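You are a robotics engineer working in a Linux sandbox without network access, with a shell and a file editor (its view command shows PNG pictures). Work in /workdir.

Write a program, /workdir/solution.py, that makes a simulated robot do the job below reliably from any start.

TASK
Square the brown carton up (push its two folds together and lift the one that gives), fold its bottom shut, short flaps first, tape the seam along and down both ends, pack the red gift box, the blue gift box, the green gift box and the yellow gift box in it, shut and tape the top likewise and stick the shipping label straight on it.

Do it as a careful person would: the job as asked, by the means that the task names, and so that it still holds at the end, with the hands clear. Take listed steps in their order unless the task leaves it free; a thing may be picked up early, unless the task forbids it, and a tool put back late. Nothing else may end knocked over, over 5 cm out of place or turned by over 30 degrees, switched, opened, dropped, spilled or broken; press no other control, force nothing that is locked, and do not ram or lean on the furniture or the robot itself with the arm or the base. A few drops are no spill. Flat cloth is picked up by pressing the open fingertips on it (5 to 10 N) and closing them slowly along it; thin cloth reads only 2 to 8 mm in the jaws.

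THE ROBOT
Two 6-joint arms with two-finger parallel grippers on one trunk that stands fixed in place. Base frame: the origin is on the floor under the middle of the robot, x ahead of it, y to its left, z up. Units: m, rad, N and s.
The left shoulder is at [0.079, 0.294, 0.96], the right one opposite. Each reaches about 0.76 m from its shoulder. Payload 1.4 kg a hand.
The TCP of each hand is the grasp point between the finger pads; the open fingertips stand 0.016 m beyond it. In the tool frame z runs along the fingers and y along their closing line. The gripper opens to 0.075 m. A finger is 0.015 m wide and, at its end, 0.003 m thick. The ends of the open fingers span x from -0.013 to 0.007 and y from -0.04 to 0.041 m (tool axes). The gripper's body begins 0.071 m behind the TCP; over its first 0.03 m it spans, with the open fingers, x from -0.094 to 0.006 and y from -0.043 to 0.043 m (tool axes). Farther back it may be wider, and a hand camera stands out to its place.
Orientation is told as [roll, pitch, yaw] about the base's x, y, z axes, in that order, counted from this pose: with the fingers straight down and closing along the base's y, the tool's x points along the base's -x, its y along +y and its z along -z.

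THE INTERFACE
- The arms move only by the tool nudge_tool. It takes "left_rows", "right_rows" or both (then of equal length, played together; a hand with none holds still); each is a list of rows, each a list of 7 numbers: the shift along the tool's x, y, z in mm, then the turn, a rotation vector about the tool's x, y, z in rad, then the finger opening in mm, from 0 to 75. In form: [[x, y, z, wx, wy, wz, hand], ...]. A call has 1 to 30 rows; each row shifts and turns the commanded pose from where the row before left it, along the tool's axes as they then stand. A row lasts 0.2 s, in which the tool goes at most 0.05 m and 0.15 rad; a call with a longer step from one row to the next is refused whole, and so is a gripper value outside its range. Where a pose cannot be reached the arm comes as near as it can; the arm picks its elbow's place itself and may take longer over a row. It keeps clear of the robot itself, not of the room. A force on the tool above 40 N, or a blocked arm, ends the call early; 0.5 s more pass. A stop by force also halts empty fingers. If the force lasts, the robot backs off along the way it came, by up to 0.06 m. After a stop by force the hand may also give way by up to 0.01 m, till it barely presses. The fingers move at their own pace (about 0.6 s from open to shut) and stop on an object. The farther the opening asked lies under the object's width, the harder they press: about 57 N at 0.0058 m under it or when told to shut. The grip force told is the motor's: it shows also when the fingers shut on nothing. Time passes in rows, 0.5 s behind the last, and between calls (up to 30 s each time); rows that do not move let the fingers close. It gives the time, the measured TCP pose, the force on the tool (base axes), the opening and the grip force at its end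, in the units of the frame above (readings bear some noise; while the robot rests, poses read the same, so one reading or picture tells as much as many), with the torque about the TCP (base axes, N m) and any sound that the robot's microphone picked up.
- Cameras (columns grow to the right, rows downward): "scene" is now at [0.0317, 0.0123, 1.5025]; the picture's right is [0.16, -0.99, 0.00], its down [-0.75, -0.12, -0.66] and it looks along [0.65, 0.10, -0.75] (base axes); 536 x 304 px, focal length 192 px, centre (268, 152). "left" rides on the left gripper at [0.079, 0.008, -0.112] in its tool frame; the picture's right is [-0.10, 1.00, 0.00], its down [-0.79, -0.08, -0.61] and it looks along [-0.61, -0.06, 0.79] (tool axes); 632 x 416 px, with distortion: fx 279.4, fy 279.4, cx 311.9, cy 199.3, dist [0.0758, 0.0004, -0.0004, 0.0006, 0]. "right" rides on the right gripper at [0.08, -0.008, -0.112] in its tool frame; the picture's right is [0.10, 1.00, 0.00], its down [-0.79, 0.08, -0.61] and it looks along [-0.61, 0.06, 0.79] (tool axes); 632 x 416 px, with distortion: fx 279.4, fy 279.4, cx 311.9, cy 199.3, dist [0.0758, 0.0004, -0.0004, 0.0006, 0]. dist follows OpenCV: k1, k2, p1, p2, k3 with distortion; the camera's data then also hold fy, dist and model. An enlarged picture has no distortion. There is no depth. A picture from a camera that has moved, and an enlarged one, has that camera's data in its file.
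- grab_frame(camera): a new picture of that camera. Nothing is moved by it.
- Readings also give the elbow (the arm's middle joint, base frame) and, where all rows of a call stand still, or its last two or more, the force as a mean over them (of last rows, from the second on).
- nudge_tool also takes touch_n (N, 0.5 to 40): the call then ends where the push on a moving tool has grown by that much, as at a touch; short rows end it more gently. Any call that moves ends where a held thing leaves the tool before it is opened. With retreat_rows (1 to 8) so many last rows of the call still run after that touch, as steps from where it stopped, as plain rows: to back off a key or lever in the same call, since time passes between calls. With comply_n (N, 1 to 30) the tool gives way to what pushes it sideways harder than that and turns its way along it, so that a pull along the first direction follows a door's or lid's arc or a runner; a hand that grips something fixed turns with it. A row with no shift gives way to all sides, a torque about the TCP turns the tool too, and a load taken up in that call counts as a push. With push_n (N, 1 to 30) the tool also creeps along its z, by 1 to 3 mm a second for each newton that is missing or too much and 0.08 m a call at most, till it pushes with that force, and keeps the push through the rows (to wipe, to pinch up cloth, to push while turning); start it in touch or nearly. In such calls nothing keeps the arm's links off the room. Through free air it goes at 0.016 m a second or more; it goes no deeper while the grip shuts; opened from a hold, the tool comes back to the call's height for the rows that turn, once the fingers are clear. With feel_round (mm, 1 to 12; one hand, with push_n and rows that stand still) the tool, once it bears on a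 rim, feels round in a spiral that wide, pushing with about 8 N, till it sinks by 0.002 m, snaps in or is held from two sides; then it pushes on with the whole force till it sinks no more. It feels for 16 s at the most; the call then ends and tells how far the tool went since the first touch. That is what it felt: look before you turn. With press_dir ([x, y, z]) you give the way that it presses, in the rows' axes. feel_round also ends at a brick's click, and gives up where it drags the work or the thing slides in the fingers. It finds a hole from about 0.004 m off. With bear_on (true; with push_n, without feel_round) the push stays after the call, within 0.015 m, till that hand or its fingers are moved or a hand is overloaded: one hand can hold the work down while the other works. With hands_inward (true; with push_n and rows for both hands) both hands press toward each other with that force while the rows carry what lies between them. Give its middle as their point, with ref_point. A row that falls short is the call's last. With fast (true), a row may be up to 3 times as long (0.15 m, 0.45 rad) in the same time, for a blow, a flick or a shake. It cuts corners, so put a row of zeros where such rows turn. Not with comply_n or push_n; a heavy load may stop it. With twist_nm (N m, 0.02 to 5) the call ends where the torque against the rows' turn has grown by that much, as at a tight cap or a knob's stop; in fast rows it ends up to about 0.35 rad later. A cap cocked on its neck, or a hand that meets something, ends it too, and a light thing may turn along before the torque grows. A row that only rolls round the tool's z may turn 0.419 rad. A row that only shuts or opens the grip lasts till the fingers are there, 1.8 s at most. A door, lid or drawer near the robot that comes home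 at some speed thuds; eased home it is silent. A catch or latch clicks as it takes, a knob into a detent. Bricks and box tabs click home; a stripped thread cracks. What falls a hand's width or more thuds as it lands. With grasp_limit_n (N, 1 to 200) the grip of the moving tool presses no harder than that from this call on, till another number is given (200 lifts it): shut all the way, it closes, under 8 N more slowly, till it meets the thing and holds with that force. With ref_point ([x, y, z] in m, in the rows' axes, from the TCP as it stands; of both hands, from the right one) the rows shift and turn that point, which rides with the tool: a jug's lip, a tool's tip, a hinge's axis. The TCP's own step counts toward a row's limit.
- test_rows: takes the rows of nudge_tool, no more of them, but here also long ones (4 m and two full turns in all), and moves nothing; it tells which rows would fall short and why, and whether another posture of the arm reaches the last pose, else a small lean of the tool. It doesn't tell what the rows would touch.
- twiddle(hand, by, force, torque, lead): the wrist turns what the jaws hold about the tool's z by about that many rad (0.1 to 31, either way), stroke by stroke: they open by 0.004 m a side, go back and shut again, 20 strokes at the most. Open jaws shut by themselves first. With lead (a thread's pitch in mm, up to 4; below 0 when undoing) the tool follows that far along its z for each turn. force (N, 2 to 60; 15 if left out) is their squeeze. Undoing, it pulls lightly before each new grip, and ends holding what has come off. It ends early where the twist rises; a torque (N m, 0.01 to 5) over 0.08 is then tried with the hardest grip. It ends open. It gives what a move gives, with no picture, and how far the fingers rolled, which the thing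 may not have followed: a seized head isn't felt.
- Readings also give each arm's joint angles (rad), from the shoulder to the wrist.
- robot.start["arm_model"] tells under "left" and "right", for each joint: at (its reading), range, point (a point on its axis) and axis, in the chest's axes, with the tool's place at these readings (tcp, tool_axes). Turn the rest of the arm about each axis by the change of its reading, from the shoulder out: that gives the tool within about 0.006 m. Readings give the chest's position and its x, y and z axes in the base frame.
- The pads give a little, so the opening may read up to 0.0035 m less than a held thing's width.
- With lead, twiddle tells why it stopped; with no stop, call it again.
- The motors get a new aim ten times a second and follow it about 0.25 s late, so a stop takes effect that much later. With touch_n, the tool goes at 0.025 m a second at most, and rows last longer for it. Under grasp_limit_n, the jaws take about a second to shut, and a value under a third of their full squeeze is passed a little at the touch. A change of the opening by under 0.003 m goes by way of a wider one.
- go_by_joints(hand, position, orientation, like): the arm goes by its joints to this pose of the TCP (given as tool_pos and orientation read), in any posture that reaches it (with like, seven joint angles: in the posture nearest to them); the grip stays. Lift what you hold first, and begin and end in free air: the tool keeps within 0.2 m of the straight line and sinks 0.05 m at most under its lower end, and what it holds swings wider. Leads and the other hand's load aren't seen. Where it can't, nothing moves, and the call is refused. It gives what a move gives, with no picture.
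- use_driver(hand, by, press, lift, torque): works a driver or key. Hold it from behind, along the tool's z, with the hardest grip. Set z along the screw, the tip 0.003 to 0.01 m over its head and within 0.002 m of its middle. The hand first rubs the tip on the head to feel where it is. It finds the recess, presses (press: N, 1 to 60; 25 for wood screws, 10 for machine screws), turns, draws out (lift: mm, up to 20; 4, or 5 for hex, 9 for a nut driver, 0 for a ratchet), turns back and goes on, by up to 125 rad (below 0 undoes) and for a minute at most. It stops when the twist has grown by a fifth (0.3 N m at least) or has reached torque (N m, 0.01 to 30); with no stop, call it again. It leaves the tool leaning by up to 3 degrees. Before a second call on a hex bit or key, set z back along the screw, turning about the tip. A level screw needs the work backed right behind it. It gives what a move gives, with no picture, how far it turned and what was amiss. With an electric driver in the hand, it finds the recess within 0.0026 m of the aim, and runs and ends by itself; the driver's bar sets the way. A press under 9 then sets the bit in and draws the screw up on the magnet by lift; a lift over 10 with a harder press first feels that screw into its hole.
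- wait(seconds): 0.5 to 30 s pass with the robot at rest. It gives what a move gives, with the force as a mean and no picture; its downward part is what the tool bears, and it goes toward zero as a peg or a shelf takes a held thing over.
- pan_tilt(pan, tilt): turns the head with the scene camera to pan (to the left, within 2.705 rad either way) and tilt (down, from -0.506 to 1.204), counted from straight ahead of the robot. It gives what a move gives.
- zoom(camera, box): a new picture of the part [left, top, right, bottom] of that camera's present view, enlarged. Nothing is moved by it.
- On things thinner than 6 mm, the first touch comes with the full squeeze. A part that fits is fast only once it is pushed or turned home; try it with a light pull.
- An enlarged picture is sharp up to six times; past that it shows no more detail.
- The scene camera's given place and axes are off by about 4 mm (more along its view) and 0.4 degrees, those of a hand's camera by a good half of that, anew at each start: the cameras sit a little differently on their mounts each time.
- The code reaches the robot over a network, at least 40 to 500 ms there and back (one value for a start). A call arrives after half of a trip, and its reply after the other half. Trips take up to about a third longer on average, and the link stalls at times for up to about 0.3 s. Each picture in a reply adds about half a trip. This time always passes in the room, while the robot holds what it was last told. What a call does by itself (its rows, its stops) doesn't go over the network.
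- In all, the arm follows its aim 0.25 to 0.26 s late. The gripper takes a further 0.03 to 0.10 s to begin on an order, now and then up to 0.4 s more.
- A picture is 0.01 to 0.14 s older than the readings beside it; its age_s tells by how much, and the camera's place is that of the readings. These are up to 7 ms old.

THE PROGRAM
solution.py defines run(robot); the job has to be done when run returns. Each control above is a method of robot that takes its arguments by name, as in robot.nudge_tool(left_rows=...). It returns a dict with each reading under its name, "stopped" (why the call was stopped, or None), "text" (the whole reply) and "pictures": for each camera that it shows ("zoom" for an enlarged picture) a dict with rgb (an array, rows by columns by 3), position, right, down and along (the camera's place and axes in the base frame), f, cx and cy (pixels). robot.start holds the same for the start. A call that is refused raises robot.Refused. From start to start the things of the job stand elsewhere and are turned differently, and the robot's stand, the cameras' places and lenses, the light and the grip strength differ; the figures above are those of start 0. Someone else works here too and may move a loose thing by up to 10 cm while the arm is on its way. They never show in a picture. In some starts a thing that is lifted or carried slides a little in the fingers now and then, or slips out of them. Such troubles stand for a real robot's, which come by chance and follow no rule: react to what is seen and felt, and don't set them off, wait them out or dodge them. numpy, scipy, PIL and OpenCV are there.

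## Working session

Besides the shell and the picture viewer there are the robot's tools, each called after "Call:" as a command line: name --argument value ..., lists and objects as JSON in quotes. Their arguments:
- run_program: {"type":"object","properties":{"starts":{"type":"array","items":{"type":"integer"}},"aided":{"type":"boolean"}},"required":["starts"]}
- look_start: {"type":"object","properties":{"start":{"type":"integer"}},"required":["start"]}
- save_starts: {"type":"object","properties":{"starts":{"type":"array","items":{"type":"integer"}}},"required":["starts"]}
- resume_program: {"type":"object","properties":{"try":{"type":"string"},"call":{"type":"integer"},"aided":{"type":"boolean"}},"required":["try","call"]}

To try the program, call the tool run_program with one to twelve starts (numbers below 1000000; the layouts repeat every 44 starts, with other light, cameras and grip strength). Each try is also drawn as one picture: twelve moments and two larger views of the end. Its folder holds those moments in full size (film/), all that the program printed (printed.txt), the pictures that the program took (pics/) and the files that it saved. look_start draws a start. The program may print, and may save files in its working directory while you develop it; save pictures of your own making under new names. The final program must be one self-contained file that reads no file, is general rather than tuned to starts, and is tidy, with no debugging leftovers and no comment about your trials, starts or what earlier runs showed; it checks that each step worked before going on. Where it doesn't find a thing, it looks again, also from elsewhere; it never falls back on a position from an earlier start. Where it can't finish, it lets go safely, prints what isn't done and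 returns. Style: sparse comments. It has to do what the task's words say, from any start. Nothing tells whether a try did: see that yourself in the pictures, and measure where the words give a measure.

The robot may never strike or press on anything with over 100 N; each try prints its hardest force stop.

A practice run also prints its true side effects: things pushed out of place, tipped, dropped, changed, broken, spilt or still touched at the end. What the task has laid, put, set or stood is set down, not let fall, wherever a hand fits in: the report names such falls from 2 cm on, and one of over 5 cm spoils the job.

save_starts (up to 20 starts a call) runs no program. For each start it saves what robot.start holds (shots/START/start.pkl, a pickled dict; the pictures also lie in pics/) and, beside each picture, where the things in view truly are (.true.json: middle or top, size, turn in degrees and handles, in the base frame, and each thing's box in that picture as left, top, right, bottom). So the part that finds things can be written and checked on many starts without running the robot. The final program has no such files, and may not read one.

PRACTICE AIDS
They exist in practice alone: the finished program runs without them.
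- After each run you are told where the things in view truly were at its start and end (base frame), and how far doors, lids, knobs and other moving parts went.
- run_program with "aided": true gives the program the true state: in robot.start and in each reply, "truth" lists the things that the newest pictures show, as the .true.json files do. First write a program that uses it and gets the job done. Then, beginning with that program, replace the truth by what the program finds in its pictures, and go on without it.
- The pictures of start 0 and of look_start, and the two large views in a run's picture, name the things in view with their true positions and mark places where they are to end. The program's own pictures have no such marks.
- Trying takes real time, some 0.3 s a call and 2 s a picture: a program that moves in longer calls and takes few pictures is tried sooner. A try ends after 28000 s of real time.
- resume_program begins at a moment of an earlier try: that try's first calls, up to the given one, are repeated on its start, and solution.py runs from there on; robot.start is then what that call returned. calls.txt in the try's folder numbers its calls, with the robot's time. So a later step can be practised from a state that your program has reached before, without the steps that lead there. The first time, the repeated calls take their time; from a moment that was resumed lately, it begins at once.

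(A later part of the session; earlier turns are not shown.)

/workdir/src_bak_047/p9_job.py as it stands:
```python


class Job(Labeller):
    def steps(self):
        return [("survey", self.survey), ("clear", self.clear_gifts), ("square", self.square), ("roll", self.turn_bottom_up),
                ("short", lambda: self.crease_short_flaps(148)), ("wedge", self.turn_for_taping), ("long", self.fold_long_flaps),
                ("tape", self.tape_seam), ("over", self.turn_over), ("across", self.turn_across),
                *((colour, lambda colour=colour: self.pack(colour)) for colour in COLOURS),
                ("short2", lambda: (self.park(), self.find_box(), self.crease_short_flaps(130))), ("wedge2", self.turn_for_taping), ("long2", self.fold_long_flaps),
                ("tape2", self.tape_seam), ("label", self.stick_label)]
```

```bash
cd /workdir; cat src/p8_tape.py
```

```text
# ---------------------------------------------------------------- taping

GRASP = vec(-0.04, -0.018, 0)
END = HALF[0] + BOARD
ROLLER_RADIUS = 0.0125


class Taper(Folder):
    def hold_gun(self, hold):
        self.hold = hold
        self.right.bear(3.8, apply(inv(hold), 0.015 * X), apply(inv(hold), ROLLER))

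    def holds_gun(self):
        return self.right.jaw < 15 < self.right.width < 32

    def need_gun(self):
        if not self.holds_gun():
            raise Trouble("the tape gun has slipped out of the fingers")

    def take_gun(self):
        arm, holds = self.right, [tip(GRASP - 0.02 * Z, rot(Y, -lean) @ DOWN) for lean in (22, 17, 12, 7, 2, 27, 32)]
        doubted = None
        for _ in range(6):
            self.find_gun()
            if not self.gun_out and apart(self.gun, self.home)[0] > 0.03:
                self.home = self.gun
            hold = next((H for H in holds if arm.margin(self.gun @ H, self.home @ H) > 0.03), holds[0])
            self.hop(TABLE + 0.12, right=shifted(self.gun @ hold, 0.08 * Z), jaw=60, exact=True, grasp_limit_n=200)
            seen, share = fit_on_table(self.eyes.look("right"), GUN, self.gun, (24, 14, 7, 3))
            if share > 0.66 and apart(seen, self.gun)[0] < 0.02:
                self.gun = seen
            elif doubted is None or apart(doubted, self.gun)[0] > 0.01:
                doubted = self.gun
                self.park("right")
                continue
            self.move(right=shifted(self.gun @ hold, 0.045 * Z), speed=0.05, exact=True)
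            self.move(right=self.gun @ hold, speed=0.05, exact=True)
            self.settle("right")
            self.grip("right", 0)
            self.gun_out = True
            if self.holds_gun():
                self.hold_gun(hold)
                self.move(right=shifted(self.gun @ hold, 0.1 * Z), speed=0.06)
            if self.holds_gun():
                return
            arm.bear()
            self.grip("right", 60)
            self.park("right")
        raise Trouble("the tape gun does not come up")

    def gun_aloft(self):
        return shifted(self.home @ self.hold, vec(0.42, -0.38, TABLE + 0.26) - self.home[:3, 3])

    def put_gun_back(self):
        for _ in range(3):
            if not self.holds_gun():
                self.take_gun()
            hand = self.home @ self.hold
            if self.right.goal[2, 3] > TABLE + 0.16:
                self.swing(right=self.gun_aloft(), speed=0.15)
            self.swing(right=shifted(hand, 0.1 * Z), speed=0.15)
            if self.holds_gun():
                self.move(right=shifted(hand, 0.015 * Z), speed=0.06, exact=True)
                self.move(right=hand, speed=0.02)
            self.right.bear()
            self.move(right=self.right.goal, push={"right": -1 * Z}, rest=3)
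            self.grip("right", 60)
            self.move(right=shifted(hand, 0.08 * Z), speed=0.06)
            self.park("right")
            self.gun = self.home
            self.find_gun()
            if np.max(np.divide(apart(self.gun, self.home), (0.028, 18))) < 1:
                self.gun_out = False
                return
        raise Trouble("the tape gun does not lie in its place")

    def see_gun(self):
        """Takes from one picture how the gun sits in the hand and where the carton stands."""
        self.need_gun()
        T = self.right.at @ inv(self.hold)
        view = self.eyes.zoom(np.concatenate([*apply(T, GUN_BLOCKS), *self.carton()]), 0.015)
        view.hidden |= cv2.dilate(view.cover(apply(T, GUN_BLOCKS)), None, iterations=8)
        found = carton_in(view, self.box, self.upper, self.lower)
        if found is not None:
            self.box = found[0]
        view.hidden = view.blank()
        view.hide(arm_balls("left", self.left.at, self.left.width))
        seen = held_gun_in(view, T, GRASP)
        if seen is not None:
            self.hold_gun(inv(seen) @ self.right.at)

    def seam(self):
        """The middle of the shut flaps, with x toward the robot."""
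        return level(*apply(self.box, (HINGE[1] + BOARD / 2) * Z), yaw_of(self.box) + 180)

    def gun_pose(self, u, w, pitch, skew=0):
        return self.seam() @ pose([u, 0, w] + self.felt, rot(Z, skew) @ axes(Y, vec(-cos(pitch), 0, -sin(pitch)))) @ pose(-ROLLER)

    def gun_fits(self, gun):
        hand = gun @ self.hold
        return (self.right.margin(hand) > 0.08 and room(arm_balls("right", hand, 22)[:-15], TRUNK + [RIGHT_SHOULDER]) > 0.01
                and room(apply(gun, np.linspace(HANDLE[:4], HANDLE[4:], 5).reshape(-1, 3)), TRUNK) > 0.012)

    def gun_at(self, u, w, pitch):
        """The hand's pose that puts the roller so far along the seam and so high, with the pitch as near as the arm allows."""
        changes = sorted(itertools.product(range(-20, 21, 2), range(-6, 7, 2)), key=lambda c: c[0] ** 2 + 3 * c[1] ** 2)
        guns = (self.gun_pose(u, w, pitch + more, skew) for more, skew in changes)
        return next(filter(self.gun_fits, guns), self.gun_pose(u, w, pitch)) @ self.hold

    def run_roller(self, slope, press, stations):
        """Presses the roller along a face of the carton, mending its way at each station, until the tape is heard to part."""
        arm, R = self.right, self.seam()[:3, :3]
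        along, _, out = rot(Y, slope).T
        for u, w, pitch in stations:
            self.need_gun()
            if "snap" in self.heard:
                return
            arm.goal = arm.at
            self.move(right=self.gun_at(u + ROLLER_RADIUS * out[0], w + ROLLER_RADIUS * out[2], pitch), speed=0.02, spin=12, rest=1,
                      push={"right": R @ (self.drag[0] * along + self.drag[1] * Y - press * out)})
            miss = arm.miss @ R
            self.drag = np.clip(self.drag - vec(50 * miss @ along, 35 * miss[1]), -2.5, 2.5)
            self.felt = np.clip(self.felt + 0.7 * (miss @ out) * out, [-0.025, 0, -0.012], [0.025, 0, 0.012])

    def need_tape(self, rips):
        """Tape that has taken hold is heard to rip off its roll."""
        heard, self.heard = self.heard, ""
        if "snap" in heard or heard.count("rip") < rips:
            raise Trouble("the tape has parted early" if "snap" in heard else "the tape does not take hold")

    def fly_roller(self, *stations):
        self.right.goal, self.drag = self.right.at, np.zeros(2)
        self.move(right=[self.right.goal] + [self.gun_at(*station) for station in stations], speed=0.04, spin=20, exact=True)

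    def bear_down(self, force, along=0.0):
        self.move(left=self.left.goal, push={"left": self.seam()[:3, :3] @ vec(along, 0, -force)})

    def tape_far_end(self):
        self.fly_roller((-0.15, 0.02, 62), (-0.14, -0.046, 76))
        self.bear_down(13, -2.5)
        self.heard = ""
        self.run_roller(-90, 5.5, [(-END, w, 76) for w in (-0.048, -0.044, -0.037, -0.029, -0.02, -0.011)])
        self.need_tape(1)
        on_wall = self.right.at
        self.bear_down(10)
        self.fly_roller((-0.128, 0.008, 75), (-0.13, 0.025, 70))
        self.see_gun()
        self.felt[0] = np.clip(apply(inv(self.seam()) @ on_wall, self.right.push_at)[0] + END + ROLLER_RADIUS - 0.006, -0.008, 0.008)

    def tape_top(self):
        stations = lambda *places: [(u, 0, np.interp(u, (-0.1, 0, 0.1), (64, 48, 40))) for u in places]
        behind = lambda up, out=0.0: self.left.eased(self.box @ resting([0.06, 0.01 + out, HINGE[1] + 0.002 + up], rot(X, -40) @ axes(-Z, Y)))
        self.fly_roller((-0.097, 0.025, 64))
        self.run_roller(0, 6.5, stations(-0.097, -0.085))
        self.need_tape(0)
        self.move(left=[self.straddle(0.01), shifted(self.straddle(0.03), vec(-0.02, 0.02, 0))], speed=0.05)
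        self.swing(left=[shifted(self.straddle(0.04), vec(-0.05, 0.14, 0)), behind(0.04, 0.13)], jaw=40)
        self.see_gun()
        self.felt[0] = 0
        self.run_roller(0, 6.5, stations(*np.linspace(-0.068, 0.04, 7)))
        self.need_tape(2)
        self.move(left=behind(0.02))
        self.move(left=behind(0), push={"left": -8 * Z}, speed=0.04)
        self.see_gun()
        self.run_roller(0, 6.5, stations(0.058, 0.075, 0.09, 0.103))

    def tape_near_end(self):
        self.fly_roller((0.11, 0.02, 38), (0.135, 0.012, 38), (0.135, -0.008, 38))
        self.bear_down(13, 2)
        self.run_roller(90, 5.5, [(END, w, 38) for w in (-0.006, -0.015, -0.024, -0.033)])
        self.need_tape(1)
        self.run_roller(90, 5.5, [(END, -0.042, 38)] + [(END, -0.05, pitch) for pitch in (38, 46, 50, 54, 58, 62, 66)])
        self.bear_down(12)
        self.fly_roller((0.15, -0.045, 52), (0.15, 0.04, 42))
        if "snap" not in self.heard:
            raise Trouble("the tape is not cut")

    def tape_seam(self):
        self.felt = vec(0, 0, 0.008)
        if not self.left.push.any():
            self.hold_shut()
        self.take_gun()
        self.swing(right=[self.gun_aloft(), self.gun_at(-0.15, 0.04, 55)], speed=0.15, exact=True)
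        self.see_gun()
        self.tape_far_end()
        self.tape_top()
        self.tape_near_end()
        self.move(left=shifted(self.left.goal, 0.04 * Z), speed=0.05)
        self.park("left")
        self.move(right=self.gun_at(0, 0.08, 40))

    def lift_gun_off(self):
        """Takes the gun off the carton from wherever it is. Rising, it draws the tape over its blade."""
        u, v, w = apply(inv(self.seam()), self.right.end)
        if abs(v) < 0.08 and w < 0.07:
            self.felt, pitch = np.zeros(3), np.interp(u, (-0.12, 0, 0.12), (72, 52, 42))
            u += 0.015 * np.sign(u) * (w < 0.005)
            self.fly_roller((u, w + 0.01, pitch), (u, 0.04, pitch), (u, 0.09, 45))
```

```bash
cd /workdir; cat src/p3_vision.py src/p4_eyes.py
```

```text
# ---------------------------------------------------------------- vision

TINTS = {"card": (29, 14, 0.2), "tape": (31, 11, 0.55), "red": (-4, 16, 0.3), "yellow": (53, 11, 0.3),
         "green": (138, 40, 0.22), "blue": (221, 20, 0.33)}


def white_of(rgb):
    pixels = rgb[::4, ::4].reshape(-1, 3).astype(float)
    pixels = pixels[(pixels.min(1) > 0.68 * pixels.max(1)) & (pixels.max(1) < 250) & (pixels.mean(1) > 60)]
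    return np.median(pixels / pixels.mean(1, keepdims=True), 0) if len(pixels) > 50 else np.ones(3)


def sample(image, px):
    return map_coordinates(image, [px[..., 1] - 0.5, px[..., 0] - 0.5], order=1, mode="nearest", output=float)


def fill(image, px, value=1):
    hull = cv2.convexHull(np.clip(px, -3000, 3000).astype(np.float32))
    cv2.fillConvexPoly(image, np.round((hull - 0.5) * 8).astype(np.int32), value, shift=3)


def patches(mask):
    found = cv2.findContours(mask, cv2.RETR_EXTERNAL, cv2.CHAIN_APPROX_NONE)[0]
    return [contour for contour in sorted(found, key=cv2.contourArea, reverse=True) if len(contour) > 11]


class View:
    """A picture without distortion or colour cast, with its camera and the pixels that the arms hide."""

    def __init__(self, picture, white):
        R = Rotation.from_matrix(np.column_stack([picture[k] for k in ("right", "down", "along")])).as_matrix()
        self.T = pose(picture["position"], R)
        self.focal, self.centre = vec(picture["f"], picture.get("fy", picture["f"])), vec(picture["cx"], picture["cy"])
        self.rgb = (picture["rgb"] / white).astype(np.float32)
        self.hidden = self.blank()
        if "dist" in picture:
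            K = np.array([[self.focal[0], 0, self.centre[0]], [0, self.focal[1], self.centre[1]], [0, 0, 1]])
            grid = cv2.initUndistortRectifyMap(K, vec(*picture["dist"]), None, K, self.rgb.shape[1::-1], cv2.CV_32FC1)
            self.rgb = cv2.remap(self.rgb, *grid, cv2.INTER_LINEAR, borderMode=cv2.BORDER_REPLICATE)
            self.hidden = cv2.remap(self.hidden, *grid, cv2.INTER_NEAREST, borderValue=1)
        self.rgb = cv2.GaussianBlur(self.rgb, (0, 0), 0.6)

    def blank(self):
        return np.zeros(self.rgb.shape[:2], np.uint8)

    def project(self, points):
        p = apply(inv(self.T), points)
        return p[..., :2] / np.maximum(p[..., 2:], 0.01) * self.focal + self.centre

    def on_level(self, px, z):
        xy = (np.asarray(px, float) - self.centre) / self.focal
        ray = np.concatenate([xy, np.ones_like(xy[..., :1])], -1) @ self.T[:3, :3].T
        return self.T[:3, 3] + ray * (z - self.T[2, 3]) / np.minimum(ray[..., 2:], -0.01)

    def shows(self, px):
        return (px > 8).all(-1) & (px < vec(*self.rgb.shape[1::-1]) - 8).all(-1) & (sample(self.hidden, px) == 0)

    def hide(self, spheres):
        for p, radius, px in zip(apply(inv(self.T), spheres[:, :3]), spheres[:, 3], self.project(spheres[:, :3])):
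            if p[2] > 0.04:
                cv2.circle(self.hidden, (int(px[0]), int(px[1])), int(self.focal[0] * (radius + 0.004) / p[2]), 1, -1)

    def tint(self, name):
        *manner, colour = name.split()
        hue, saturation, value = cv2.split(cv2.cvtColor(self.rgb, cv2.COLOR_RGB2HSV))
        if colour == "paper":
            mask = (saturation < 0.2) & (value > np.percentile(value, (50, 99.7)).mean())
        else:
            middle, spread, least = TINTS[colour]
            saturation *= 1 + 0.8 * ("faint" in manner)
            mask = (abs(wrap(hue - middle)) < spread) & (saturation > least) & (saturation * value > (22 if colour == "blue" else 12))
        if "lit" in manner and mask.any():
            mask &= value > 0.62 * np.median(value[mask])
        mask = mask.astype(np.uint8)
        if "whole" in manner:
            for contour in patches(cv2.dilate(mask, None, iterations=3)):
                cv2.fillConvexPoly(mask, cv2.convexHull(contour), 1)
            mask = cv2.erode(mask, None, iterations=3)
        return mask

    def blobs(self, name, z, least=1):
        """The patches of a colour, largest first, each as its outline on the level z."""
        mask = cv2.morphologyEx(self.tint(name), cv2.MORPH_OPEN, cv2.getStructuringElement(cv2.MORPH_ELLIPSE, (least, least)))
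        return [self.on_level(contour[:, 0] + 0.5, z) for contour in patches(mask)]

    def cover(self, parts):
        image = self.blank()
        for part in parts:
            fill(image, self.project(part))
        return image

    def outline(self, parts):
        """Visible points on the outline of convex parts, as weights of their corners, with outward normals."""
        corners = np.concatenate(parts)
        px, weights, normals, first = self.project(corners), [], [], 0
        for part in parts:
            ring = first + cv2.convexHull(px[first:first + len(part)].astype(np.float32), returnPoints=False)[:, 0]
            first += len(part)
            for i, j in zip(ring, np.roll(ring, -1)):
                n = min(int(norm(px[j] - px[i]) / 6 + 0.4), 60)
                for t in (np.arange(n) + 0.5) / max(n, 1):
                    weights.append(np.bincount([i, j], [1 - t, t], len(corners)))
                    normals.append(unit(px[j] - px[i])[::-1] * [1, -1])
        weights, normals = np.reshape(weights, (-1, len(corners))), np.reshape(normals, (-1, 2))
        at = self.project(weights @ corners)
        cover = self.cover(parts)
        keep = self.shows(at) & (sample(cover, at + 2 * normals) + sample(cover, at + 6 * normals) < 0.5)
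        return weights[keep], normals[keep], at[keep]

    def match(self, parts, mask, reach):
        """Pairs outline points with the nearest place where the colour ends."""
        weights, normals, at = self.outline(parts)
        steps = np.arange(-reach - 3, reach + 3.1, 0.25)
        lines = at[:, None] + normals[:, None] * steps[:, None]
        inside = sample(mask, lines)
        colour = np.stack([sample(self.rgb[..., k], lines) for k in range(3)], -1)
        change = norm(colour[:, 9:-15] - colour[:, 15:-9], axis=-1) * (inside[:, :-24] - inside[:, 24:] > 0.5)
        change *= self.shows(lines[:, 24:]) * (1 - 0.3 * (steps[12:-12] / (reach + 6)) ** 2)
        found = change.max(1) > 6
        return weights[found], normals[found], (at + normals * steps[12 + change.argmax(1), None])[found], len(at)


def fit(targets, shape, spread, reaches=(14, 7, 3)):
    """Fits x so that, for each (view, colour) of targets, the convex parts in shape(x) end where that colour does.

    Gives x and the share of the outlines that agrees."""
    x, masks = np.zeros(len(spread)), [view.tint(name) for view, name in targets]

    def misses(x):
        return np.concatenate([np.sum((view.project(w @ np.concatenate(parts)) - to) * n, 1)
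                               for (view, _), parts, (w, n, to, _) in zip(targets, shape(x), pairs)])

    def cost(x):
        off = misses(x) / scale
        return np.r_[np.sign(off) * np.sqrt(np.log1p(off * off)) * 0.4, x / spread]

    for reach in reaches:
        scale = reach / 3
        pairs = [view.match(parts, mask, reach) for (view, _), parts, mask in zip(targets, shape(x), masks)]
        x = least_squares(cost, x, x_scale=spread, max_nfev=12).x
    return x, np.sum(abs(misses(x)) < 2) / max(sum(p[3] for p in pairs), 20)


def fit_on_table(view, model, T, reaches=(14, 7, 3)):
    """Slides and turns a model, given as convex parts by colour, from the pose T onto its picture."""
    x, share = fit([(view, name) for name in model], lambda x: placed(model, slid(T, x)), vec(0.03, 0.03, 15), reaches)
    return slid(T, x), share


def placed(model, T):
    return [[apply(T, part) for part in parts] for parts in model.values()]


def rectangle(points, z):
    """Pose (x along the longer side) and size of the least rectangle round level points."""
    (x, y), (a, b), yaw = cv2.minAreaRect(points[:, :2].astype(np.float32))
    return level(x, y, z, wrap(yaw + 90 * (a < b), 180)), vec(max(a, b), min(a, b))


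# ---------------------------------------------------------------- shapes

BOARD, FLAP = 0.0035, 0.0755
HALF = vec(0.11, 0.075)
HINGE = (0.042, 0.0455)
GIFT = vec(0.08, 0.056, 0.032)
GIFT_BLOCK = block(-GIFT / 2, GIFT / 2)
COLOURS = ("red", "blue", "green", "yellow")
LABEL = block((-0.057, -0.038, 0), (0.057, 0.038, 0))
LABEL_HEIGHT, PINCH = TABLE + 0.075, vec(-0.042, 0, 0)
FEEDER = block((-0.057, -0.06, -0.075), (0.085, 0.06, 0))
GUN_HEIGHT = TABLE + 0.029
ROLL, ROLLER = vec(0.037, 0.0085, 0.024), vec(0.1415, -0.0505, 0)
HANDLE = block((-0.151, -0.0285, -0.0135), (-0.023, -0.0075, 0.0135))
GUN = {"red": [HANDLE], "card": [drum(*ROLL[:2], 0.054, -ROLL[2], ROLL[2])]}
TAPE_RUN = np.array([[x, y, z] for x, y in ((0.085, 0.005), (0.133, -0.059), (0.15, -0.045)) for z in (-ROLL[2], ROLL[2])])
GUN_BLOCKS = np.array([HANDLE, block((-0.03, -0.046, -0.029), (0.091, 0.063, 0.029)), block((0.09, -0.063, -0.029), (0.155, -0.02, 0.029))])
FLAT_BLOCK = block((-0.122, -0.185, 0), (0.122, 0.185, 0.03))
OPEN, SHUT = vec(0, 0, 0, 0), vec(90, 90, 90, 90)


def carton_parts(upper=OPEN, lower=OPEN, corner=90):
    """Four walls, four upper and four lower flaps, each in the order +x, +y, -x, -y. The seam runs along x."""
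    slant = HALF[1] * vec(cos(corner), sin(corner), 0)
    walls, flaps = [], {1: [], -1: []}
    for k, (middle, along) in enumerate(((HALF[0] * X, slant), (slant, -X), (-HALF[0] * X, -slant), (-slant, X))):
        frame, half, hinge = pose(middle, axes(Z, along)) @ pose(-BOARD / 2 * Y), HALF[1 - k % 2], HINGE[k % 2]
        walls.append(apply(frame, block((-half, -BOARD / 2, -hinge), (half, BOARD / 2, hinge))))
        for end, angles in ((1, upper), (-1, lower)):
            flap = block((0.003 - half, -BOARD / 2, 0), (half - 0.003, BOARD / 2, end * FLAP))
            flaps[end].append(apply(frame @ pose(end * hinge * Z, rot(X, -end * angles[k])), flap))
    return np.array(walls + flaps[1] + flaps[-1])


def sheet(half, y0, z0, y1, z1):
    return np.array([[x, y, z] for x in (-half, half) for y, z in ((y0, z0), (y1, z1))]) / 1000


# The upper faces of the flat carton, from the table under its middle; its slots lie toward +y.
FLAT = np.array([sheet(121.5, -182, 12.3, 32, 12.3), sheet(45.5, -185, 12.3, 35, 12.3), sheet(118, 32, 12.3, 182, 7),
                 sheet(42, 35, 12.3, 185, 7), sheet(121.5, 32, 3.5, 182, 3.5)])


# ---------------------------------------------------------------- finding things

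def best(fits, least):
    T, share = max(fits, key=lambda found: found[1], default=(None, 0))
    return T if share >= least else None


def near_robot(p):
    return 0.1 < p[0] < 0.9 and abs(p[1]) < 0.75


def flat_in(view):
    fits = []
    for blob in view.blobs("card", TABLE + 0.008, 15)[:4]:
        T, size = rectangle(blob, TABLE)
        if size[0] > 0.3 and 0.17 < size[1] < 0.4:
            T = slid(T, (0, 0, 90))
            fits.append(fit_on_table(view, {"lit card": FLAT}, T))
    T = best(fits, 0.3)
    if T is None:
        return None

    def slots(T):
        lines = [[(x, y, 0.012) for x in (-0.11, -0.09, -0.07, 0.07, 0.09, 0.11)] for y in np.linspace(0.02, 0.05, 31)]
        light = sample(view.rgb[..., 0], view.project(apply(T, lines))).mean(1)
        return light.min() / np.median(light)

    return best([fit_on_table(view, {"lit card": FLAT}, min(T, slid(T, (0, 0, 180)), key=slots))], 0.45)


def carton_in(view, T, upper, lower):
    """The squared carton near the pose T: its pose, its corner angle and the angles of its upper flaps."""
    def tried(T):
        shape = lambda x: [apply(slid(T, x), carton_parts(upper + x[4:], lower, 90 + x[3]))]
        x, share = fit([(view, "card")], shape, vec(0.03, 0.03, 15, 8, 6, 6, 6, 6), (30, 16, 8, 4))
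        return (slid(T, x), 90 + x[3], upper + x[4:]), share

    fits = [tried(T)]
    if fits[0][1] < 0.75:
        for blob in view.blobs("card", T[2, 3], 15)[:1]:
            model = view.on_level(patches(view.cover(apply(T, carton_parts(upper, lower))))[0][:, 0], T[2, 3])
            fits += [tried(slid(T, (*(blob.mean(0) - model.mean(0))[:2], a))) for a in (0, -20, 20)]
    return best(fits, 0.55)


def gift_in(view, colour, floor=TABLE, where=lambda T: True):
    fits = []
    for name in ("whole " + colour, "whole faint " + colour):
        for blob in view.blobs(name, floor + GIFT[2] / 2)[:5]:
            T, size = rectangle(blob, floor + GIFT[2] / 2)
            if 0.05 < size[0] < 0.15 and 0.03 < size[1] < 0.12 and near_robot(T[:3, 3]) and where(T):
                reach = np.clip(0.014 * view.focal[0] / apart(T, view.T)[0], 4, 24)
                fits += [fit_on_table(view, {name: [GIFT_BLOCK]}, slid(T, (0, 0, a)), (reach, reach, reach / 2, 3)) for a in (0, 45, 90, 135)]
    return best(fits, 0.55)


def gun_in(view):
    fits, red = [], [rectangle(blob, GUN_HEIGHT) for blob in view.blobs("red", GUN_HEIGHT + ROLL[2])[:8]]
    for (hub, size), (handle, length) in itertools.permutations(red, 2):
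        d = (hub - handle)[:3, 3]
        if 0.06 < size[1] <= size[0] < 0.09 and length[0] > 0.09 and 0.1 < norm(d) < 0.18:
            T = level(*hub[:3, 3], deg(np.arctan2(d[1], d[0])) - 8) @ pose(-ROLL * [1, 1, 0])
            fits.append(fit_on_table(view, GUN, T))
    return best(fits, 0.35)


def held_gun_in(view, T, grasp):
    """The gun near the pose T. It may have slid between the pads or turned about them."""
    model = {"red": GUN["red"], "card": GUN["card"], "tape": GUN["card"] + [drum(*ROLLER[:2], 0.0125, -ROLL[2], ROLL[2]), TAPE_RUN]}

    def tried(angle):
        moved = lambda x: T @ pose(grasp, rot(Y, angle)) @ small(x) @ pose(-grasp)
        x, share = fit([(view, name) for name in model], lambda x: placed(model, moved(x)), vec(0.004, 0.001, 0.003, 0.01, 0.04, 0.007), (16, 12, 7, 3))
        return moved(x), share - 0.002 * abs(angle)

    return best(map(tried, range(-16, 17, 4)), 0.2)


def label_in(view, z=LABEL_HEIGHT):
    def barcode(T):
        return sample(view.rgb[..., 1], view.project(apply(T, grid((-0.044, -0.028), (-0.022, 0.022))))).mean()

    fits = []
    for blob in view.blobs("paper", z)[:10]:
        T, size = rectangle(blob, z)
        if norm(size - [0.114, 0.076]) < 0.03:
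            fits.append(fit_on_table(view, {"whole paper": [LABEL]}, min(T, slid(T, (0, 0, 180)), key=barcode), (7, 3)))
    return best(fits, 0.6)


def held_label_in(view, T):
    """The label as it droops from the fingers: the pose near T that it would have if it stood out level."""
    def moved(x):
        return T @ pose(PINCH) @ level(*x[:2], 0, x[2]) @ pose(-PINCH)

    def tried(droop):
        def shape(x):
            slopes = 22 + x[3] + (droop + x[4]) * vec(0, 0, 0.6, 0.9, 1)
            spine = PINCH + np.cumsum(vec(-0.015, 0.0285, 0.0285, 0.0285, 0.0285)[:, None] * np.column_stack([cos(slopes), 0 * slopes, -sin(slopes)]), 0)
            return [[apply(moved(x), [p + y * Y for p in spine[k:k + 2] for y in (-0.038, 0.038)]) for k in range(4)]]

        x, share = fit([(view, "whole paper")], shape, vec(0.008, 0.012, 10, 5, 10), (40, 24, 12, 5, 3))
        return moved(x), share

    return best(map(tried, (0, 20, 40)), 0.4)


def leaflet_in(view, known):
    """The leaflet as a list of at most one block. Its drawings are the only brown that belongs to no known thing."""
    drawings = [blob for blob in view.blobs("card", TABLE, 3) if 0.5 < blob[:, 0].min() < 1.2 and abs(blob[:, 1].mean()) < 0.5
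                and room(blob.mean(0)[None], known) > 0.05]
    if len(drawings) < 2:
        return []
    x, y, _ = np.concatenate(drawings).T
    return [apply(pose([x.min() - 0.035, y.mean(), TABLE], rot(Y, 25)), block((0, -0.26, 0), (0.05, 0.26, 0.3)))]


def table_edges_in(view, things):
    """The x of the table's front edge and the y of its left one, from the long straight steps of light beyond the things on it."""
    def steps(xs, ys, axis):
        points = np.stack(np.broadcast_arrays(*np.meshgrid(xs, ys, indexing="ij"), TABLE), -1).swapaxes(0, axis)
        light = np.log(5 + sample(view.rgb.mean(2), view.project(points)))
        change = np.pad(np.median(light[4:] - light[:-4], axis=1), 2)
        return change - median_filter(change, 17)

    xs, ys, depth = np.arange(things[:, 0].min() - 0.01, 0.15, -0.003), np.arange(0.42, 0.76, 0.003), np.linspace(0.38, 0.72, 80)
    ahead = abs(steps(xs, np.linspace(-0.55, 0.45, 150), 0))
    sides = steps(depth, ys - TABLE_WIDTH, 1) + 3 * abs(steps(depth, ys, 1))
    return xs[np.argmax(ahead >= min(0.6 * ahead.max(), 0.08))], max(ys[sides.argmax()], things[:, 1].max() + 0.08)


def camera_mount(side):
    s = SIDE[side]
    return pose([0.0795, 0.008 * s, -0.112], axes(vec(-0.61, -0.06 * s, 0.79), vec(-0.1 * s, 1, 0)))


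def viewpoints(arm, middle, other_arm, count=9):
    """Postures, as unlike each other as may be, in which a hand's camera looks at a point of the table."""
    s, mount, pool = SIDE[arm.side], camera_mount(arm.side), []
    for yaw, lean, pitch, far in itertools.product((-30, 0, 45, 90, 120), (0, 20, 40), (0, 20, 40), (0.26, 0.32, 0.38, 0.44)):
        T = pose(middle, rot(X, -s * lean) @ rot(Y, -pitch) @ rot(Z, -s * yaw) @ DOWN) @ pose(-apply(mount, far * unit([0, -0.25, 1])))
        if arm.margin(T) > 0.12 and (T @ mount)[2, 3] > TABLE + 0.5 * far:
            spheres = arm_balls(arm.side, T, 75)
            x, y, z, r = spheres.T
            if min(z - r) > TABLE + 0.1 and max(x + r) < 0.6 and max(s * y + r) < 0.45 and min(x[:40]) > 0.13 and gap(spheres, other_arm) > 0.06:
                pool.append((arm.joints(T) * [2, 2, 1.5, 1, 1, 0.7], T))
    chosen = pool[:1]
    while len(chosen) < min(count, len(pool)):
        chosen.append(max(pool, key=lambda a: min(norm(a[0] - b[0]) for b in chosen)))
    return [T for _, T in sorted(chosen, key=lambda a: -a[0][5])]


class Eyes:
    def __init__(self, robot, body):
        self.robot, self.body = robot, body
        self.white = {name: white_of(picture["rgb"]) for name, picture in robot.start["pictures"].items()}
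        self.error = {name: np.eye(4) for name in self.white}
        self.scene = None

    def view(self, picture, camera):
        view = View(picture, self.white[camera])
        if camera in SIDE:
            arm = self.body.arms[camera]
            view.q, view.mount = arm.q + arm.slack, inv(arm.told) @ view.T
            view.T = arm.at @ view.mount
        view.T = view.T @ self.error[camera]
        for side, arm in self.body.arms.items():
            view.hide(arm_balls(side, arm.at, arm.width))
        return view

    def look(self, camera="scene"):
        return self.view(self.robot.grab_frame(camera=camera)["pictures"][camera], camera)

    def face(self, pan=0.0, tilt=1.0):
        self.robot.pan_tilt(pan=pan, tilt=tilt)
        self.scene = self.look()

    def zoom(self, points, border=0.05):
        size = vec(*self.scene.rgb.shape[1::-1])
        px = self.scene.project(np.reshape(points, (-1, 1, 3)) + block((-border, -border, 0), (border, border, 0)))
        low, high = px.min((0, 1)), px.max((0, 1))
        half = size / 2 * np.clip(np.max((high - low) / size), 1 / 6, 1)
        middle = np.clip((low + high) / 2, half, size - half)
        reply = self.robot.zoom(camera="scene", box=[*(middle - half).tolist(), *(middle + half).tolist()])
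        return self.view(reply["pictures"]["zoom"], "scene")

    def calibrate_head(self, view, flat):
        """The flat carton's known size tells how the head camera really sits. Gives the carton's pose."""
        spread = vec(0.004, 0.004, 0.008, 0.007, 0.007, 0.007, 0.03, 0.03, 5)
        shape = lambda x: [apply(view.T @ inv(view.T @ small(x)) @ slid(flat, x[6:]), FLAT)]
        x, _ = fit([(view, "lit card")], shape, spread, (5, 3))
        self.error["scene"] = self.error["scene"] @ small(x)
        return slid(flat, x[6:])

    def calibrate_arm(self, arm, views, flat):
        """Finds an arm's joint zeros, base and camera mount from its own pictures of the flat carton."""
        shoulder = pose(SHOULDER[arm.side])
        base = lambda x: shoulder @ small(x[6:]) @ inv(shoulder)
        camera = lambda view, x: base(x) @ fk(arm.side, view.q + x[:6]) @ view.mount @ small(x[12:])
        spread = np.repeat([0.015, 0.04, 0.008, 0.015, 0.0015, 0.003], 3)
        x, share = fit([(view, "lit card") for view in views],
                       lambda x: [apply(view.T @ inv(camera(view, x)) @ flat, FLAT) for view in views], spread, (40, 30, 16, 8, 4, 3))
        if share > 0.6:
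            arm.offset, arm.base, self.error[arm.side] = x[:6], base(x), small(x[12:])
            arm.goal = arm.at
        return share > 0.6
```

```bash
cd /workdir; cat src/p5_job.py src/p6_gifts.py src/p9_job.py
```

```text
# ---------------------------------------------------------------- the bench

PARK = both(lambda s: pose([0.33, 0.36 * SIDE[s], 1.17], rot(Y, -60) @ DOWN))


class Bench(Body):
    """The robot with what it knows of the things on the table."""

    def __init__(self, robot):
        super().__init__(robot)
        self.eyes = Eyes(robot, self)
        self.flat = self.box = self.gun = self.home = self.label = self.place = self.picked_at = None
        self.gun_out = self.label_out = False
        self.gifts, self.leaflet = {}, []
        self.upper, self.lower, self.corner = OPEN, OPEN, 90

    def carton(self):
        return [apply(self.flat, FLAT_BLOCK)] if self.box is None else list(apply(self.box, carton_parts(self.upper, self.lower)))

    def fittings(self):
        return [*apply(self.gun, GUN_BLOCKS), apply(self.label, FEEDER), *self.leaflet]

    def things(self, but=None):
        return self.fittings() + [apply(T, GIFT_BLOCK) for colour, T in self.gifts.items() if colour != but]

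    def park(self, *sides):
        away = {s: PARK[s] for s in sides or [s for s, arm in self.arms.items() if not arm.push.any()] if apart(self.arms[s].goal, PARK[s])[0] > 0.03}
        if away:
            self.hop(TABLE + (0.15 if self.box is None else 0.3), **away)

    def find(self, name, finder, colour, z, size, last=None):
        """Looks where a thing was, then at each patch of its colour, then again with the head turned."""
        found = None if last is None else finder(self.eyes.zoom(last[:3, 3], size))
        for pan in (0, 0.45, -0.45):
            if found is None:
                self.park()
                self.eyes.face(pan)
                spots = [p for p in (blob.mean(0) for blob in self.eyes.scene.blobs(colour, z)) if near_robot(p)]
                found = next((T for p in spots[:6] if (T := finder(self.eyes.zoom(p, size))) is not None), None)
                if pan:
                    self.eyes.face()
        if found is None:
            raise Trouble(f"the {name} is not to be seen")
        return found

    def find_flat(self):
        self.flat = self.find("carton", flat_in, "card", TABLE, 0.23, self.flat)
        return self.flat

    def find_gun(self):
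        self.gun = self.find("tape gun", gun_in, "red", GUN_HEIGHT, 0.21, self.gun)

    def find_label(self):
        self.label = self.find("label", label_in, "paper", LABEL_HEIGHT, 0.1, self.label)

    def find_gift(self, colour):
        finder = lambda view: gift_in(view, colour, where=lambda T: room(T[None, :3, 3], apply(self.gun, GUN_BLOCKS)) > 0.01)
        self.gifts[colour] = self.find(colour + " gift box", finder, "whole " + colour, TABLE + 0.016, 0.07, self.gifts.get(colour))
        return self.gifts[colour]

    def find_box(self, hands_free=True):
        look = lambda border: carton_in(self.eyes.zoom(np.concatenate(self.carton()), border), self.box, self.upper, self.lower)
        found = look(0.03) or look(0.13)
        if found is None and hands_free:
            found = self.find("carton", lambda view: carton_in(view, self.box, self.upper, self.lower), "card", self.box[2, 3], 0.27)
        if found is not None:
            self.box, self.corner, flaps = found
            self.upper = np.where(self.upper < 60, flaps, self.upper)
        return found is not None

    def confirm_box(self):
        """A last look, with the hands already near."""
        found = carton_in(self.eyes.zoom(np.concatenate(self.carton()), 0.1), self.box, self.upper, self.lower)
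        if found is not None and np.max(np.divide(apart(found[0], self.box), (0.016, 8))) > 1:
            raise Trouble("the carton is no longer where it was")

    def survey(self):
        self.find_flat()
        self.flat = self.eyes.calibrate_head(self.eyes.zoom(apply(self.flat, FLAT)), self.flat)
        for arm, other in ((self.left, self.right), (self.right, self.left)):
            if not any(self.calibrate(arm, other) for _ in range(3)):
                raise Trouble(f"the {arm.side} hand's camera does not agree with the head's")
        self.find_gun()
        self.home = self.gun
        self.find_label()
        for colour in COLOURS:
            self.find_gift(colour)
        self.leaflet = leaflet_in(self.eyes.scene, self.things() + self.carton())
        self.front, self.wall = table_edges_in(self.eyes.scene, np.array([T[:3, 3] for T in self.gifts.values()]))
        self.choose_place()

    def calibrate(self, arm, other):
        flat, views = self.flat, []
        for T in viewpoints(arm, flat[:3, 3], arm_balls(other.side, other.at, 75)):
            self.swing(**{arm.side: T}, rest=2)
            views.append(self.eyes.look(arm.side))
        self.park(arm.side)
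        return apart(flat, self.find_flat())[0] < 0.004 and self.eyes.calibrate_arm(arm, views, flat)

    def choose_place(self):
        area = np.concatenate([grid((-0.122, 0.122), (-0.185, 0.185), 0.03), grid((-0.03, 0.06), (-0.27, -0.185), 0.03)])

        def cost(T):
            free = min(room(apply(T, area), self.fittings()) - 0.025, room(apply(T, area), self.leaflet) - 0.05)
            return 1.5 * abs(T[0, 3] - 0.42) + abs(T[1, 3] + 0.07) + 10 * max(0, -free)

        self.place = min((level(x, y, TABLE, 0) for x in np.arange(0.37, 0.44, 0.01) for y in np.arange(-0.09, 0.1, 0.01)), key=cost)


# ---------------------------------------------------------------- gift boxes

def hold_of(pitch, along=0.0, roll=0.0, flip=0):
    return pose(R=rot(Z, flip)) @ tip([along, 0, 0.003], rot(X, roll) @ rot(Y, pitch) @ DOWN)


# Pitch and place of the hold, and the berth along and across the carton, that leave room for the hand and its camera.
BERTHS = {"red": ((-20, -0.012), 0.063, 1), "blue": ((-20, -0.012), 0.063, -1),
          "green": ((5, 0.02), -0.032, 1), "yellow": ((5, 0.02), -0.032, -1)}
HOLDS = sorted(itertools.product(range(-40, 41, 10), (0, -0.018, 0.018), (0, -8, 8), (0, 180)),
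               key=lambda h: abs(h[0] + 8) + 1500 * abs(h[1]) + 4 * abs(h[2]))
FINGER_ROOM = grid((-0.045, 0.045), (-0.06, 0.06), count=6)
CARRY = TABLE + 0.085


class Packer(Bench):
    def fits_hand(self, hand, colour, jaw=75):
        if self.left.margin(hand, shifted(hand, 0.05 * Z + 0.01 * unit(hand[:3, 3] - SHOULDER["left"]))) < 0.05:
            return False
        spheres = arm_balls("left", hand, jaw)
        return (min(spheres[:, 2] - spheres[:, 3]) > TABLE + 0.002 and max(spheres[:, 1] + spheres[:, 3]) < self.wall
                and room(spheres, self.things(colour) + self.carton()[1:]) > 0.002)

    def packing_hold(self, colour, T):
        holds = ((*BERTHS[colour][0], roll, flip) for roll in (0, -6, 6) for flip in (0, 180))
        return next((hold for hold in holds if self.fits_hand(T @ hold_of(*hold), colour)), None)

    def ready(self, colour, T):
        return apply(T, GIFT_BLOCK)[:, 1].min() > self.place[1, 3] + 0.28 and self.packing_hold(colour, T) is not None

    def free_spots(self, colour):
        """Places at the left of the table where a gift box may wait, the outermost first."""
        xs = np.arange(max(0.28, self.front + 0.06), 0.55, 0.015)
        ys = np.arange(min(0.52, self.wall - 0.075), self.place[1, 3] + 0.31, -0.015)
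        others = self.things(colour) + self.carton()
        fingers = [apply(T, FINGER_ROOM) for c, T in self.gifts.items() if c != colour]
        spots = sorted(itertools.product(xs, ys, (0, -30, -60, -90)), key=lambda s: -abs(s[0] - xs.mean()) - 0.7 * s[1] - s[2] / 2000)
        for x, y, yaw in spots:
            T = level(x, y, TABLE + GIFT[2] / 2, yaw)
            if (room(apply(T, FINGER_ROOM), others) > 0.008 and all(room(f, [apply(T, GIFT_BLOCK)]) > 0.004 for f in fingers)
                    and all(self.ready(colour, slid(T, d)) for d in ((0.008, 0.008, 0), (0, -0.008, 0)))):
                yield T

    def shifting_hold(self, colour, T, spot=None):
        return next((hold for hold in HOLDS if self.fits_hand(T @ hold_of(*hold), colour)
                     and (spot is None or self.fits_hand(spot @ hold_of(*hold[:2]), colour))), None)

    def travel_height(self):
        return TABLE + 0.12 if self.box is None else np.max(self.carton(), (0, 1))[2] + 0.06

    def pick(self, colour, choose):
        """Takes a gift box up with the hold that choose gives for it. Gives that hold, or None."""
        T, arm = self.gifts[colour], self.left
        if (hold := choose(T)) is None:
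            return None
        self.hop(self.travel_height(), left=arm.eased(shifted(T @ hold_of(*hold), 0.07 * Z), 0.03), jaw=75, rest=2, grasp_limit_n=200)
        seen = gift_in(self.eyes.look("left"), colour, where=lambda other: apart(other, T)[0] < 0.06)
        seen = self.find_gift(colour) if seen is None else seen
        seen = self.gifts[colour] = level(*seen[:3, 3], yaw_of(T) + wrap(yaw_of(seen) - yaw_of(T), 180))
        hand = seen @ hold_of(*hold)
        if apart(seen, T)[0] > 0.018 or apart(seen, T)[1] > 8 or apart(arm.goal, hand)[0] > 0.1:
            return None
        self.move(left=shifted(hand, 0.03 * Z), speed=0.08, exact=True)
        self.settle("left")
        self.move(left=hand, speed=0.04, exact=True)
        self.picked_at = hand
        self.grip("left", 0, grasp_limit_n=35)
        if not self.holds_gift():
            self.grip("left", 75, grasp_limit_n=200)
        self.move(left=arm.eased(raised(hand, CARRY), 0.03), speed=0.08)
        return hold if self.holds_gift() else None

    def holds_gift(self):
        return self.left.jaw < 48 < self.left.width < 62

    def put(self, hand, jaw):
        self.move(left=hand, speed=0.04)
        self.move(left=shifted(hand, -0.002 * Z), speed=0.02, push={"left": -2 * Z}, rest=2)
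        self.grip("left", jaw, grasp_limit_n=200)
        self.move(left=shifted(hand, 0.04 * Z), speed=0.06)

    def shift(self, colour):
        """Sets a gift box on a free spot. Tells whether there was a way to try."""
        for spot in itertools.islice(self.free_spots(colour), 0, 24, 4):
            if apart(spot, self.gifts[colour])[0] < 0.025 and self.ready(colour, self.gifts[colour]):
                break
            if self.shifting_hold(colour, self.gifts[colour], spot):
                hold = self.pick(colour, lambda T: self.shifting_hold(colour, T, spot))
                if hold:
                    hand = spot @ hold_of(*hold[:2])
                    self.hop(CARRY if self.box is None else self.travel_height(), left=raised(hand, CARRY), speed=0.12)
                    if self.holds_gift():
                        self.put(hand, 75)
                        self.gifts[colour] = spot
                self.park()
                self.find_gift(colour)
                return True
        return False

    def pull(self, colour):
        """Draws a gift box nearer with the fingers hooked over its far edge. Tells whether there was a way to try."""
        T, others = self.gifts[colour], self.things(colour) + self.carton()
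        x, y, _ = T[:3, 3] - SHOULDER["left"]
        if np.hypot(x, y) < 0.48 or self.shifting_hold(colour, T):
            return False
        heading = deg(np.arctan2(y, x))
        twist = wrap(heading - yaw_of(T), 180)
        edge = max(apply(T, GIFT / 2 * [(1, 0, 1), (-1, 0, 1), (0, 1, 1), (0, -1, 1)]), key=lambda p: unit((p - T[:3, 3])[:2]) @ [cos(heading), sin(heading)])
        hooks = (pose(edge, rot(Z, heading) @ rot(Y, -lean)) @ tip([0.005 if spin else 0.01, 0, -0.016], rot(Z, spin) @ DOWN)
                 for lean in range(30, 71, 5) for spin in (0, -90, 90))
        hook = next((H for H in hooks if self.fits_hand(H, colour, 0) and self.left.margin(shifted(H, 0.012 * H[:3, 2])) > 0.03), None)
        for length, aside in itertools.product((0.14, 0.1, 0.07, 0.04), np.sign(twist) * vec(15, 0, 35, -20) if hook is not None else ()):
            way = [-s * length * vec(cos(heading + aside), sin(heading + aside), 0) for s in np.linspace(0.25, 1, 4)]
            if self.left.margin(shifted(hook, way[-1])) > 0.03 and all(
                    room(apply(T, FINGER_ROOM * [0.9, 0.5, 1]) + d, others) > 0.008 and self.fits_hand(shifted(hook, d), colour, 0) for d in way):
                self.hop(self.travel_height(), left=shifted(hook, 0.03 * Z), jaw=0, exact=True)
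                self.move(left=hook, speed=0.03, exact=True)
                self.move(left=[shifted(hook, d) for d in way], speed=0.04)
                self.gifts[colour] = shifted(T, way[-1])
                self.park()
                self.find_gift(colour)
                return True
        return False

    def clear_gifts(self):
        for _ in range(16):
            waiting = sorted((c for c in self.gifts if not self.ready(c, self.gifts[c])), key=lambda c: -self.gifts[c][1, 3])
            in_the_way = (c for c in sorted(self.gifts, key=lambda c: -self.gifts[c][1, 3]) if c not in waiting and any(
                apart(self.gifts[c], self.gifts[w])[0] < 0.14 or self.shifting_hold(w, self.gifts[w]) for w in waiting))
            if not (any(map(self.shift, waiting)) or any(map(self.pull, waiting)) or any(map(self.shift, in_the_way))):
                return

    def floor(self):
        return level(*self.box[:2, 3], TABLE + 2 * BOARD + GIFT[2] / 2, wrap(yaw_of(self.box) + 90, 180) - 90)

    def stow(self, colour, hold):
        """Sets the held gift box down in its berth. Tells whether it was held that far and stayed there."""
        _, along, wall = BERTHS[colour]
        hand = lambda share, up: self.floor() @ pose([along, share * wall * 0.04, up], rot(X, share * wall * 12)) @ hold_of(*hold[:2])
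        over, within = (self.left.eased(hand(0, up), 0.05) for up in (0.19, 0.12))
        self.left.bear(1.5)
        self.hop(self.travel_height(), left=over, speed=0.15, exact=True)
        self.confirm_box()
        if self.holds_gift():
            self.move(left=[within, hand(0.3, 0.08)], speed=0.06)
        for share in (1, 1.12, 1.24) if self.holds_gift() else ():
            self.move(left=hand(share, 0.048), speed=0.04, exact=True)
            self.move(left=hand(share, 0.008), speed=0.03, exact=True)
            if self.left.miss[2] < 0.009:
                break
        self.left.bear()
        if set_down := self.holds_gift():
            self.send({"left": [[0.0] * 6 + [jaw] for jaw in (50.0, 54.0, 58.0, 62.0)]})
            self.move(left=self.left.goal @ pose(-0.03 * Z), speed=0.04, jaw=62)
            self.move(left=[hand(0.3, 0.065), within], jaw=40)
            if self.holds_gift():
                raise Trouble(f"the {colour} gift box stays in the fingers")
        self.hop(self.travel_height(), left=over, jaw=75, grasp_limit_n=200)
        return set_down

    def seen_inside(self, colour):
        self.hop(self.travel_height(), left=self.left.eased(self.floor() @ tip([0, 0, 0.19], DOWN)), jaw=75, rest=2)
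        view = self.eyes.look("left")
        inside = view.cover([apply(self.box, block((-0.105, -0.07, -0.02), (0.105, 0.07, 0.02)))])
        return np.sum(view.tint("whole faint " + colour) & inside) > 300

    def pack(self, colour):
        for _ in range(6):
            self.park()
            self.find_box()
            if not self.packing_hold(colour, self.find_gift(colour)):
                self.clear_gifts()
            hold = self.pick(colour, lambda T: self.packing_hold(colour, T))
            if hold and (self.stow(colour, hold) or self.seen_inside(colour)):
                del self.gifts[colour]
                return
        raise Trouble(f"the {colour} gift box does not go into the carton")


# ---------------------------------------------------------------- the job

class Job(Labeller):
    def steps(self):
        def closing(end, bend):
            return [(f"fold the {end}'s short flaps", lambda: self.crease_short_flaps(bend)),
                    (f"turn the {end}'s seam toward the robot", self.turn_along),
                    (f"fold the {end}'s long flaps", self.fold_long_flaps),
                    (f"tape the {end}", self.tape_seam),
                    (f"put the tape gun back after the {end}", self.put_gun_back)]

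        return [("find the things", self.survey), ("make room", self.clear_gifts), ("square the carton", self.square),
                ("stand it bottom up", self.turn_bottom_up), *closing("bottom", 148),
                ("turn the carton over", self.turn_over), ("turn it across", self.turn_across),
                *((f"pack the {colour} gift box", lambda colour=colour: self.pack(colour)) for colour in COLOURS),
                *closing("top", 130), ("lay the label on", self.lay_label), ("press the label down", self.press_label)]

    def withdraw(self):
        """Sets down what the hands hold, other than the label, and takes them out of the way."""
        if self.holds_gun():
            self.lift_gun_off()
        free = [s for s, busy in zip(SIDE, (self.holds_gift(), self.holds_gun() or self.label_out)) if not busy]
        for s in free:
            arm = self.arms[s]
            arm.bear()
            arm.goal = arm.at
            self.move(**{s: arm.goal}, jaw=np.clip(arm.width + 15, 15, 75), rest=2, grasp_limit_n=200)
        low = [s for s in free if self.arms[s].goal[2, 3] < TABLE + 0.28]
        if low:
            self.move(**{s: self.arms[s].eased(shifted(self.arms[s].goal @ pose(-0.03 * Z), 0.03 * Z)) for s in low}, speed=0.05)
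        if free:
            self.park(*free)
        if self.holds_gift():
            self.hop(self.travel_height(), left=raised(self.picked_at, CARRY), speed=0.12)
            self.left.bear()
            self.put(self.picked_at, 75)
        if self.holds_gun():
            self.put_gun_back()
        self.park(*SIDE)

    def attempt(self, name, step, tries=4):
        for again in range(tries):
            try:
                if again:
                    self.withdraw()
                    if self.box is not None:
                        self.find_box()
                step()
                return True
            except (Trouble, self.robot.Refused) as trouble:
                print(f"Could not {name}: {trouble}.")
        return False


def run(robot):
    job = Job(robot)
    steps = job.steps()
    while steps and job.attempt(*steps[0]):
        steps.pop(0)
    if steps:
        job.attempt("let go", job.withdraw, 1)
        print("Not done:", "; ".join(name for name, _ in steps))
    else:
        print("The carton is packed, taped and labelled.")
```

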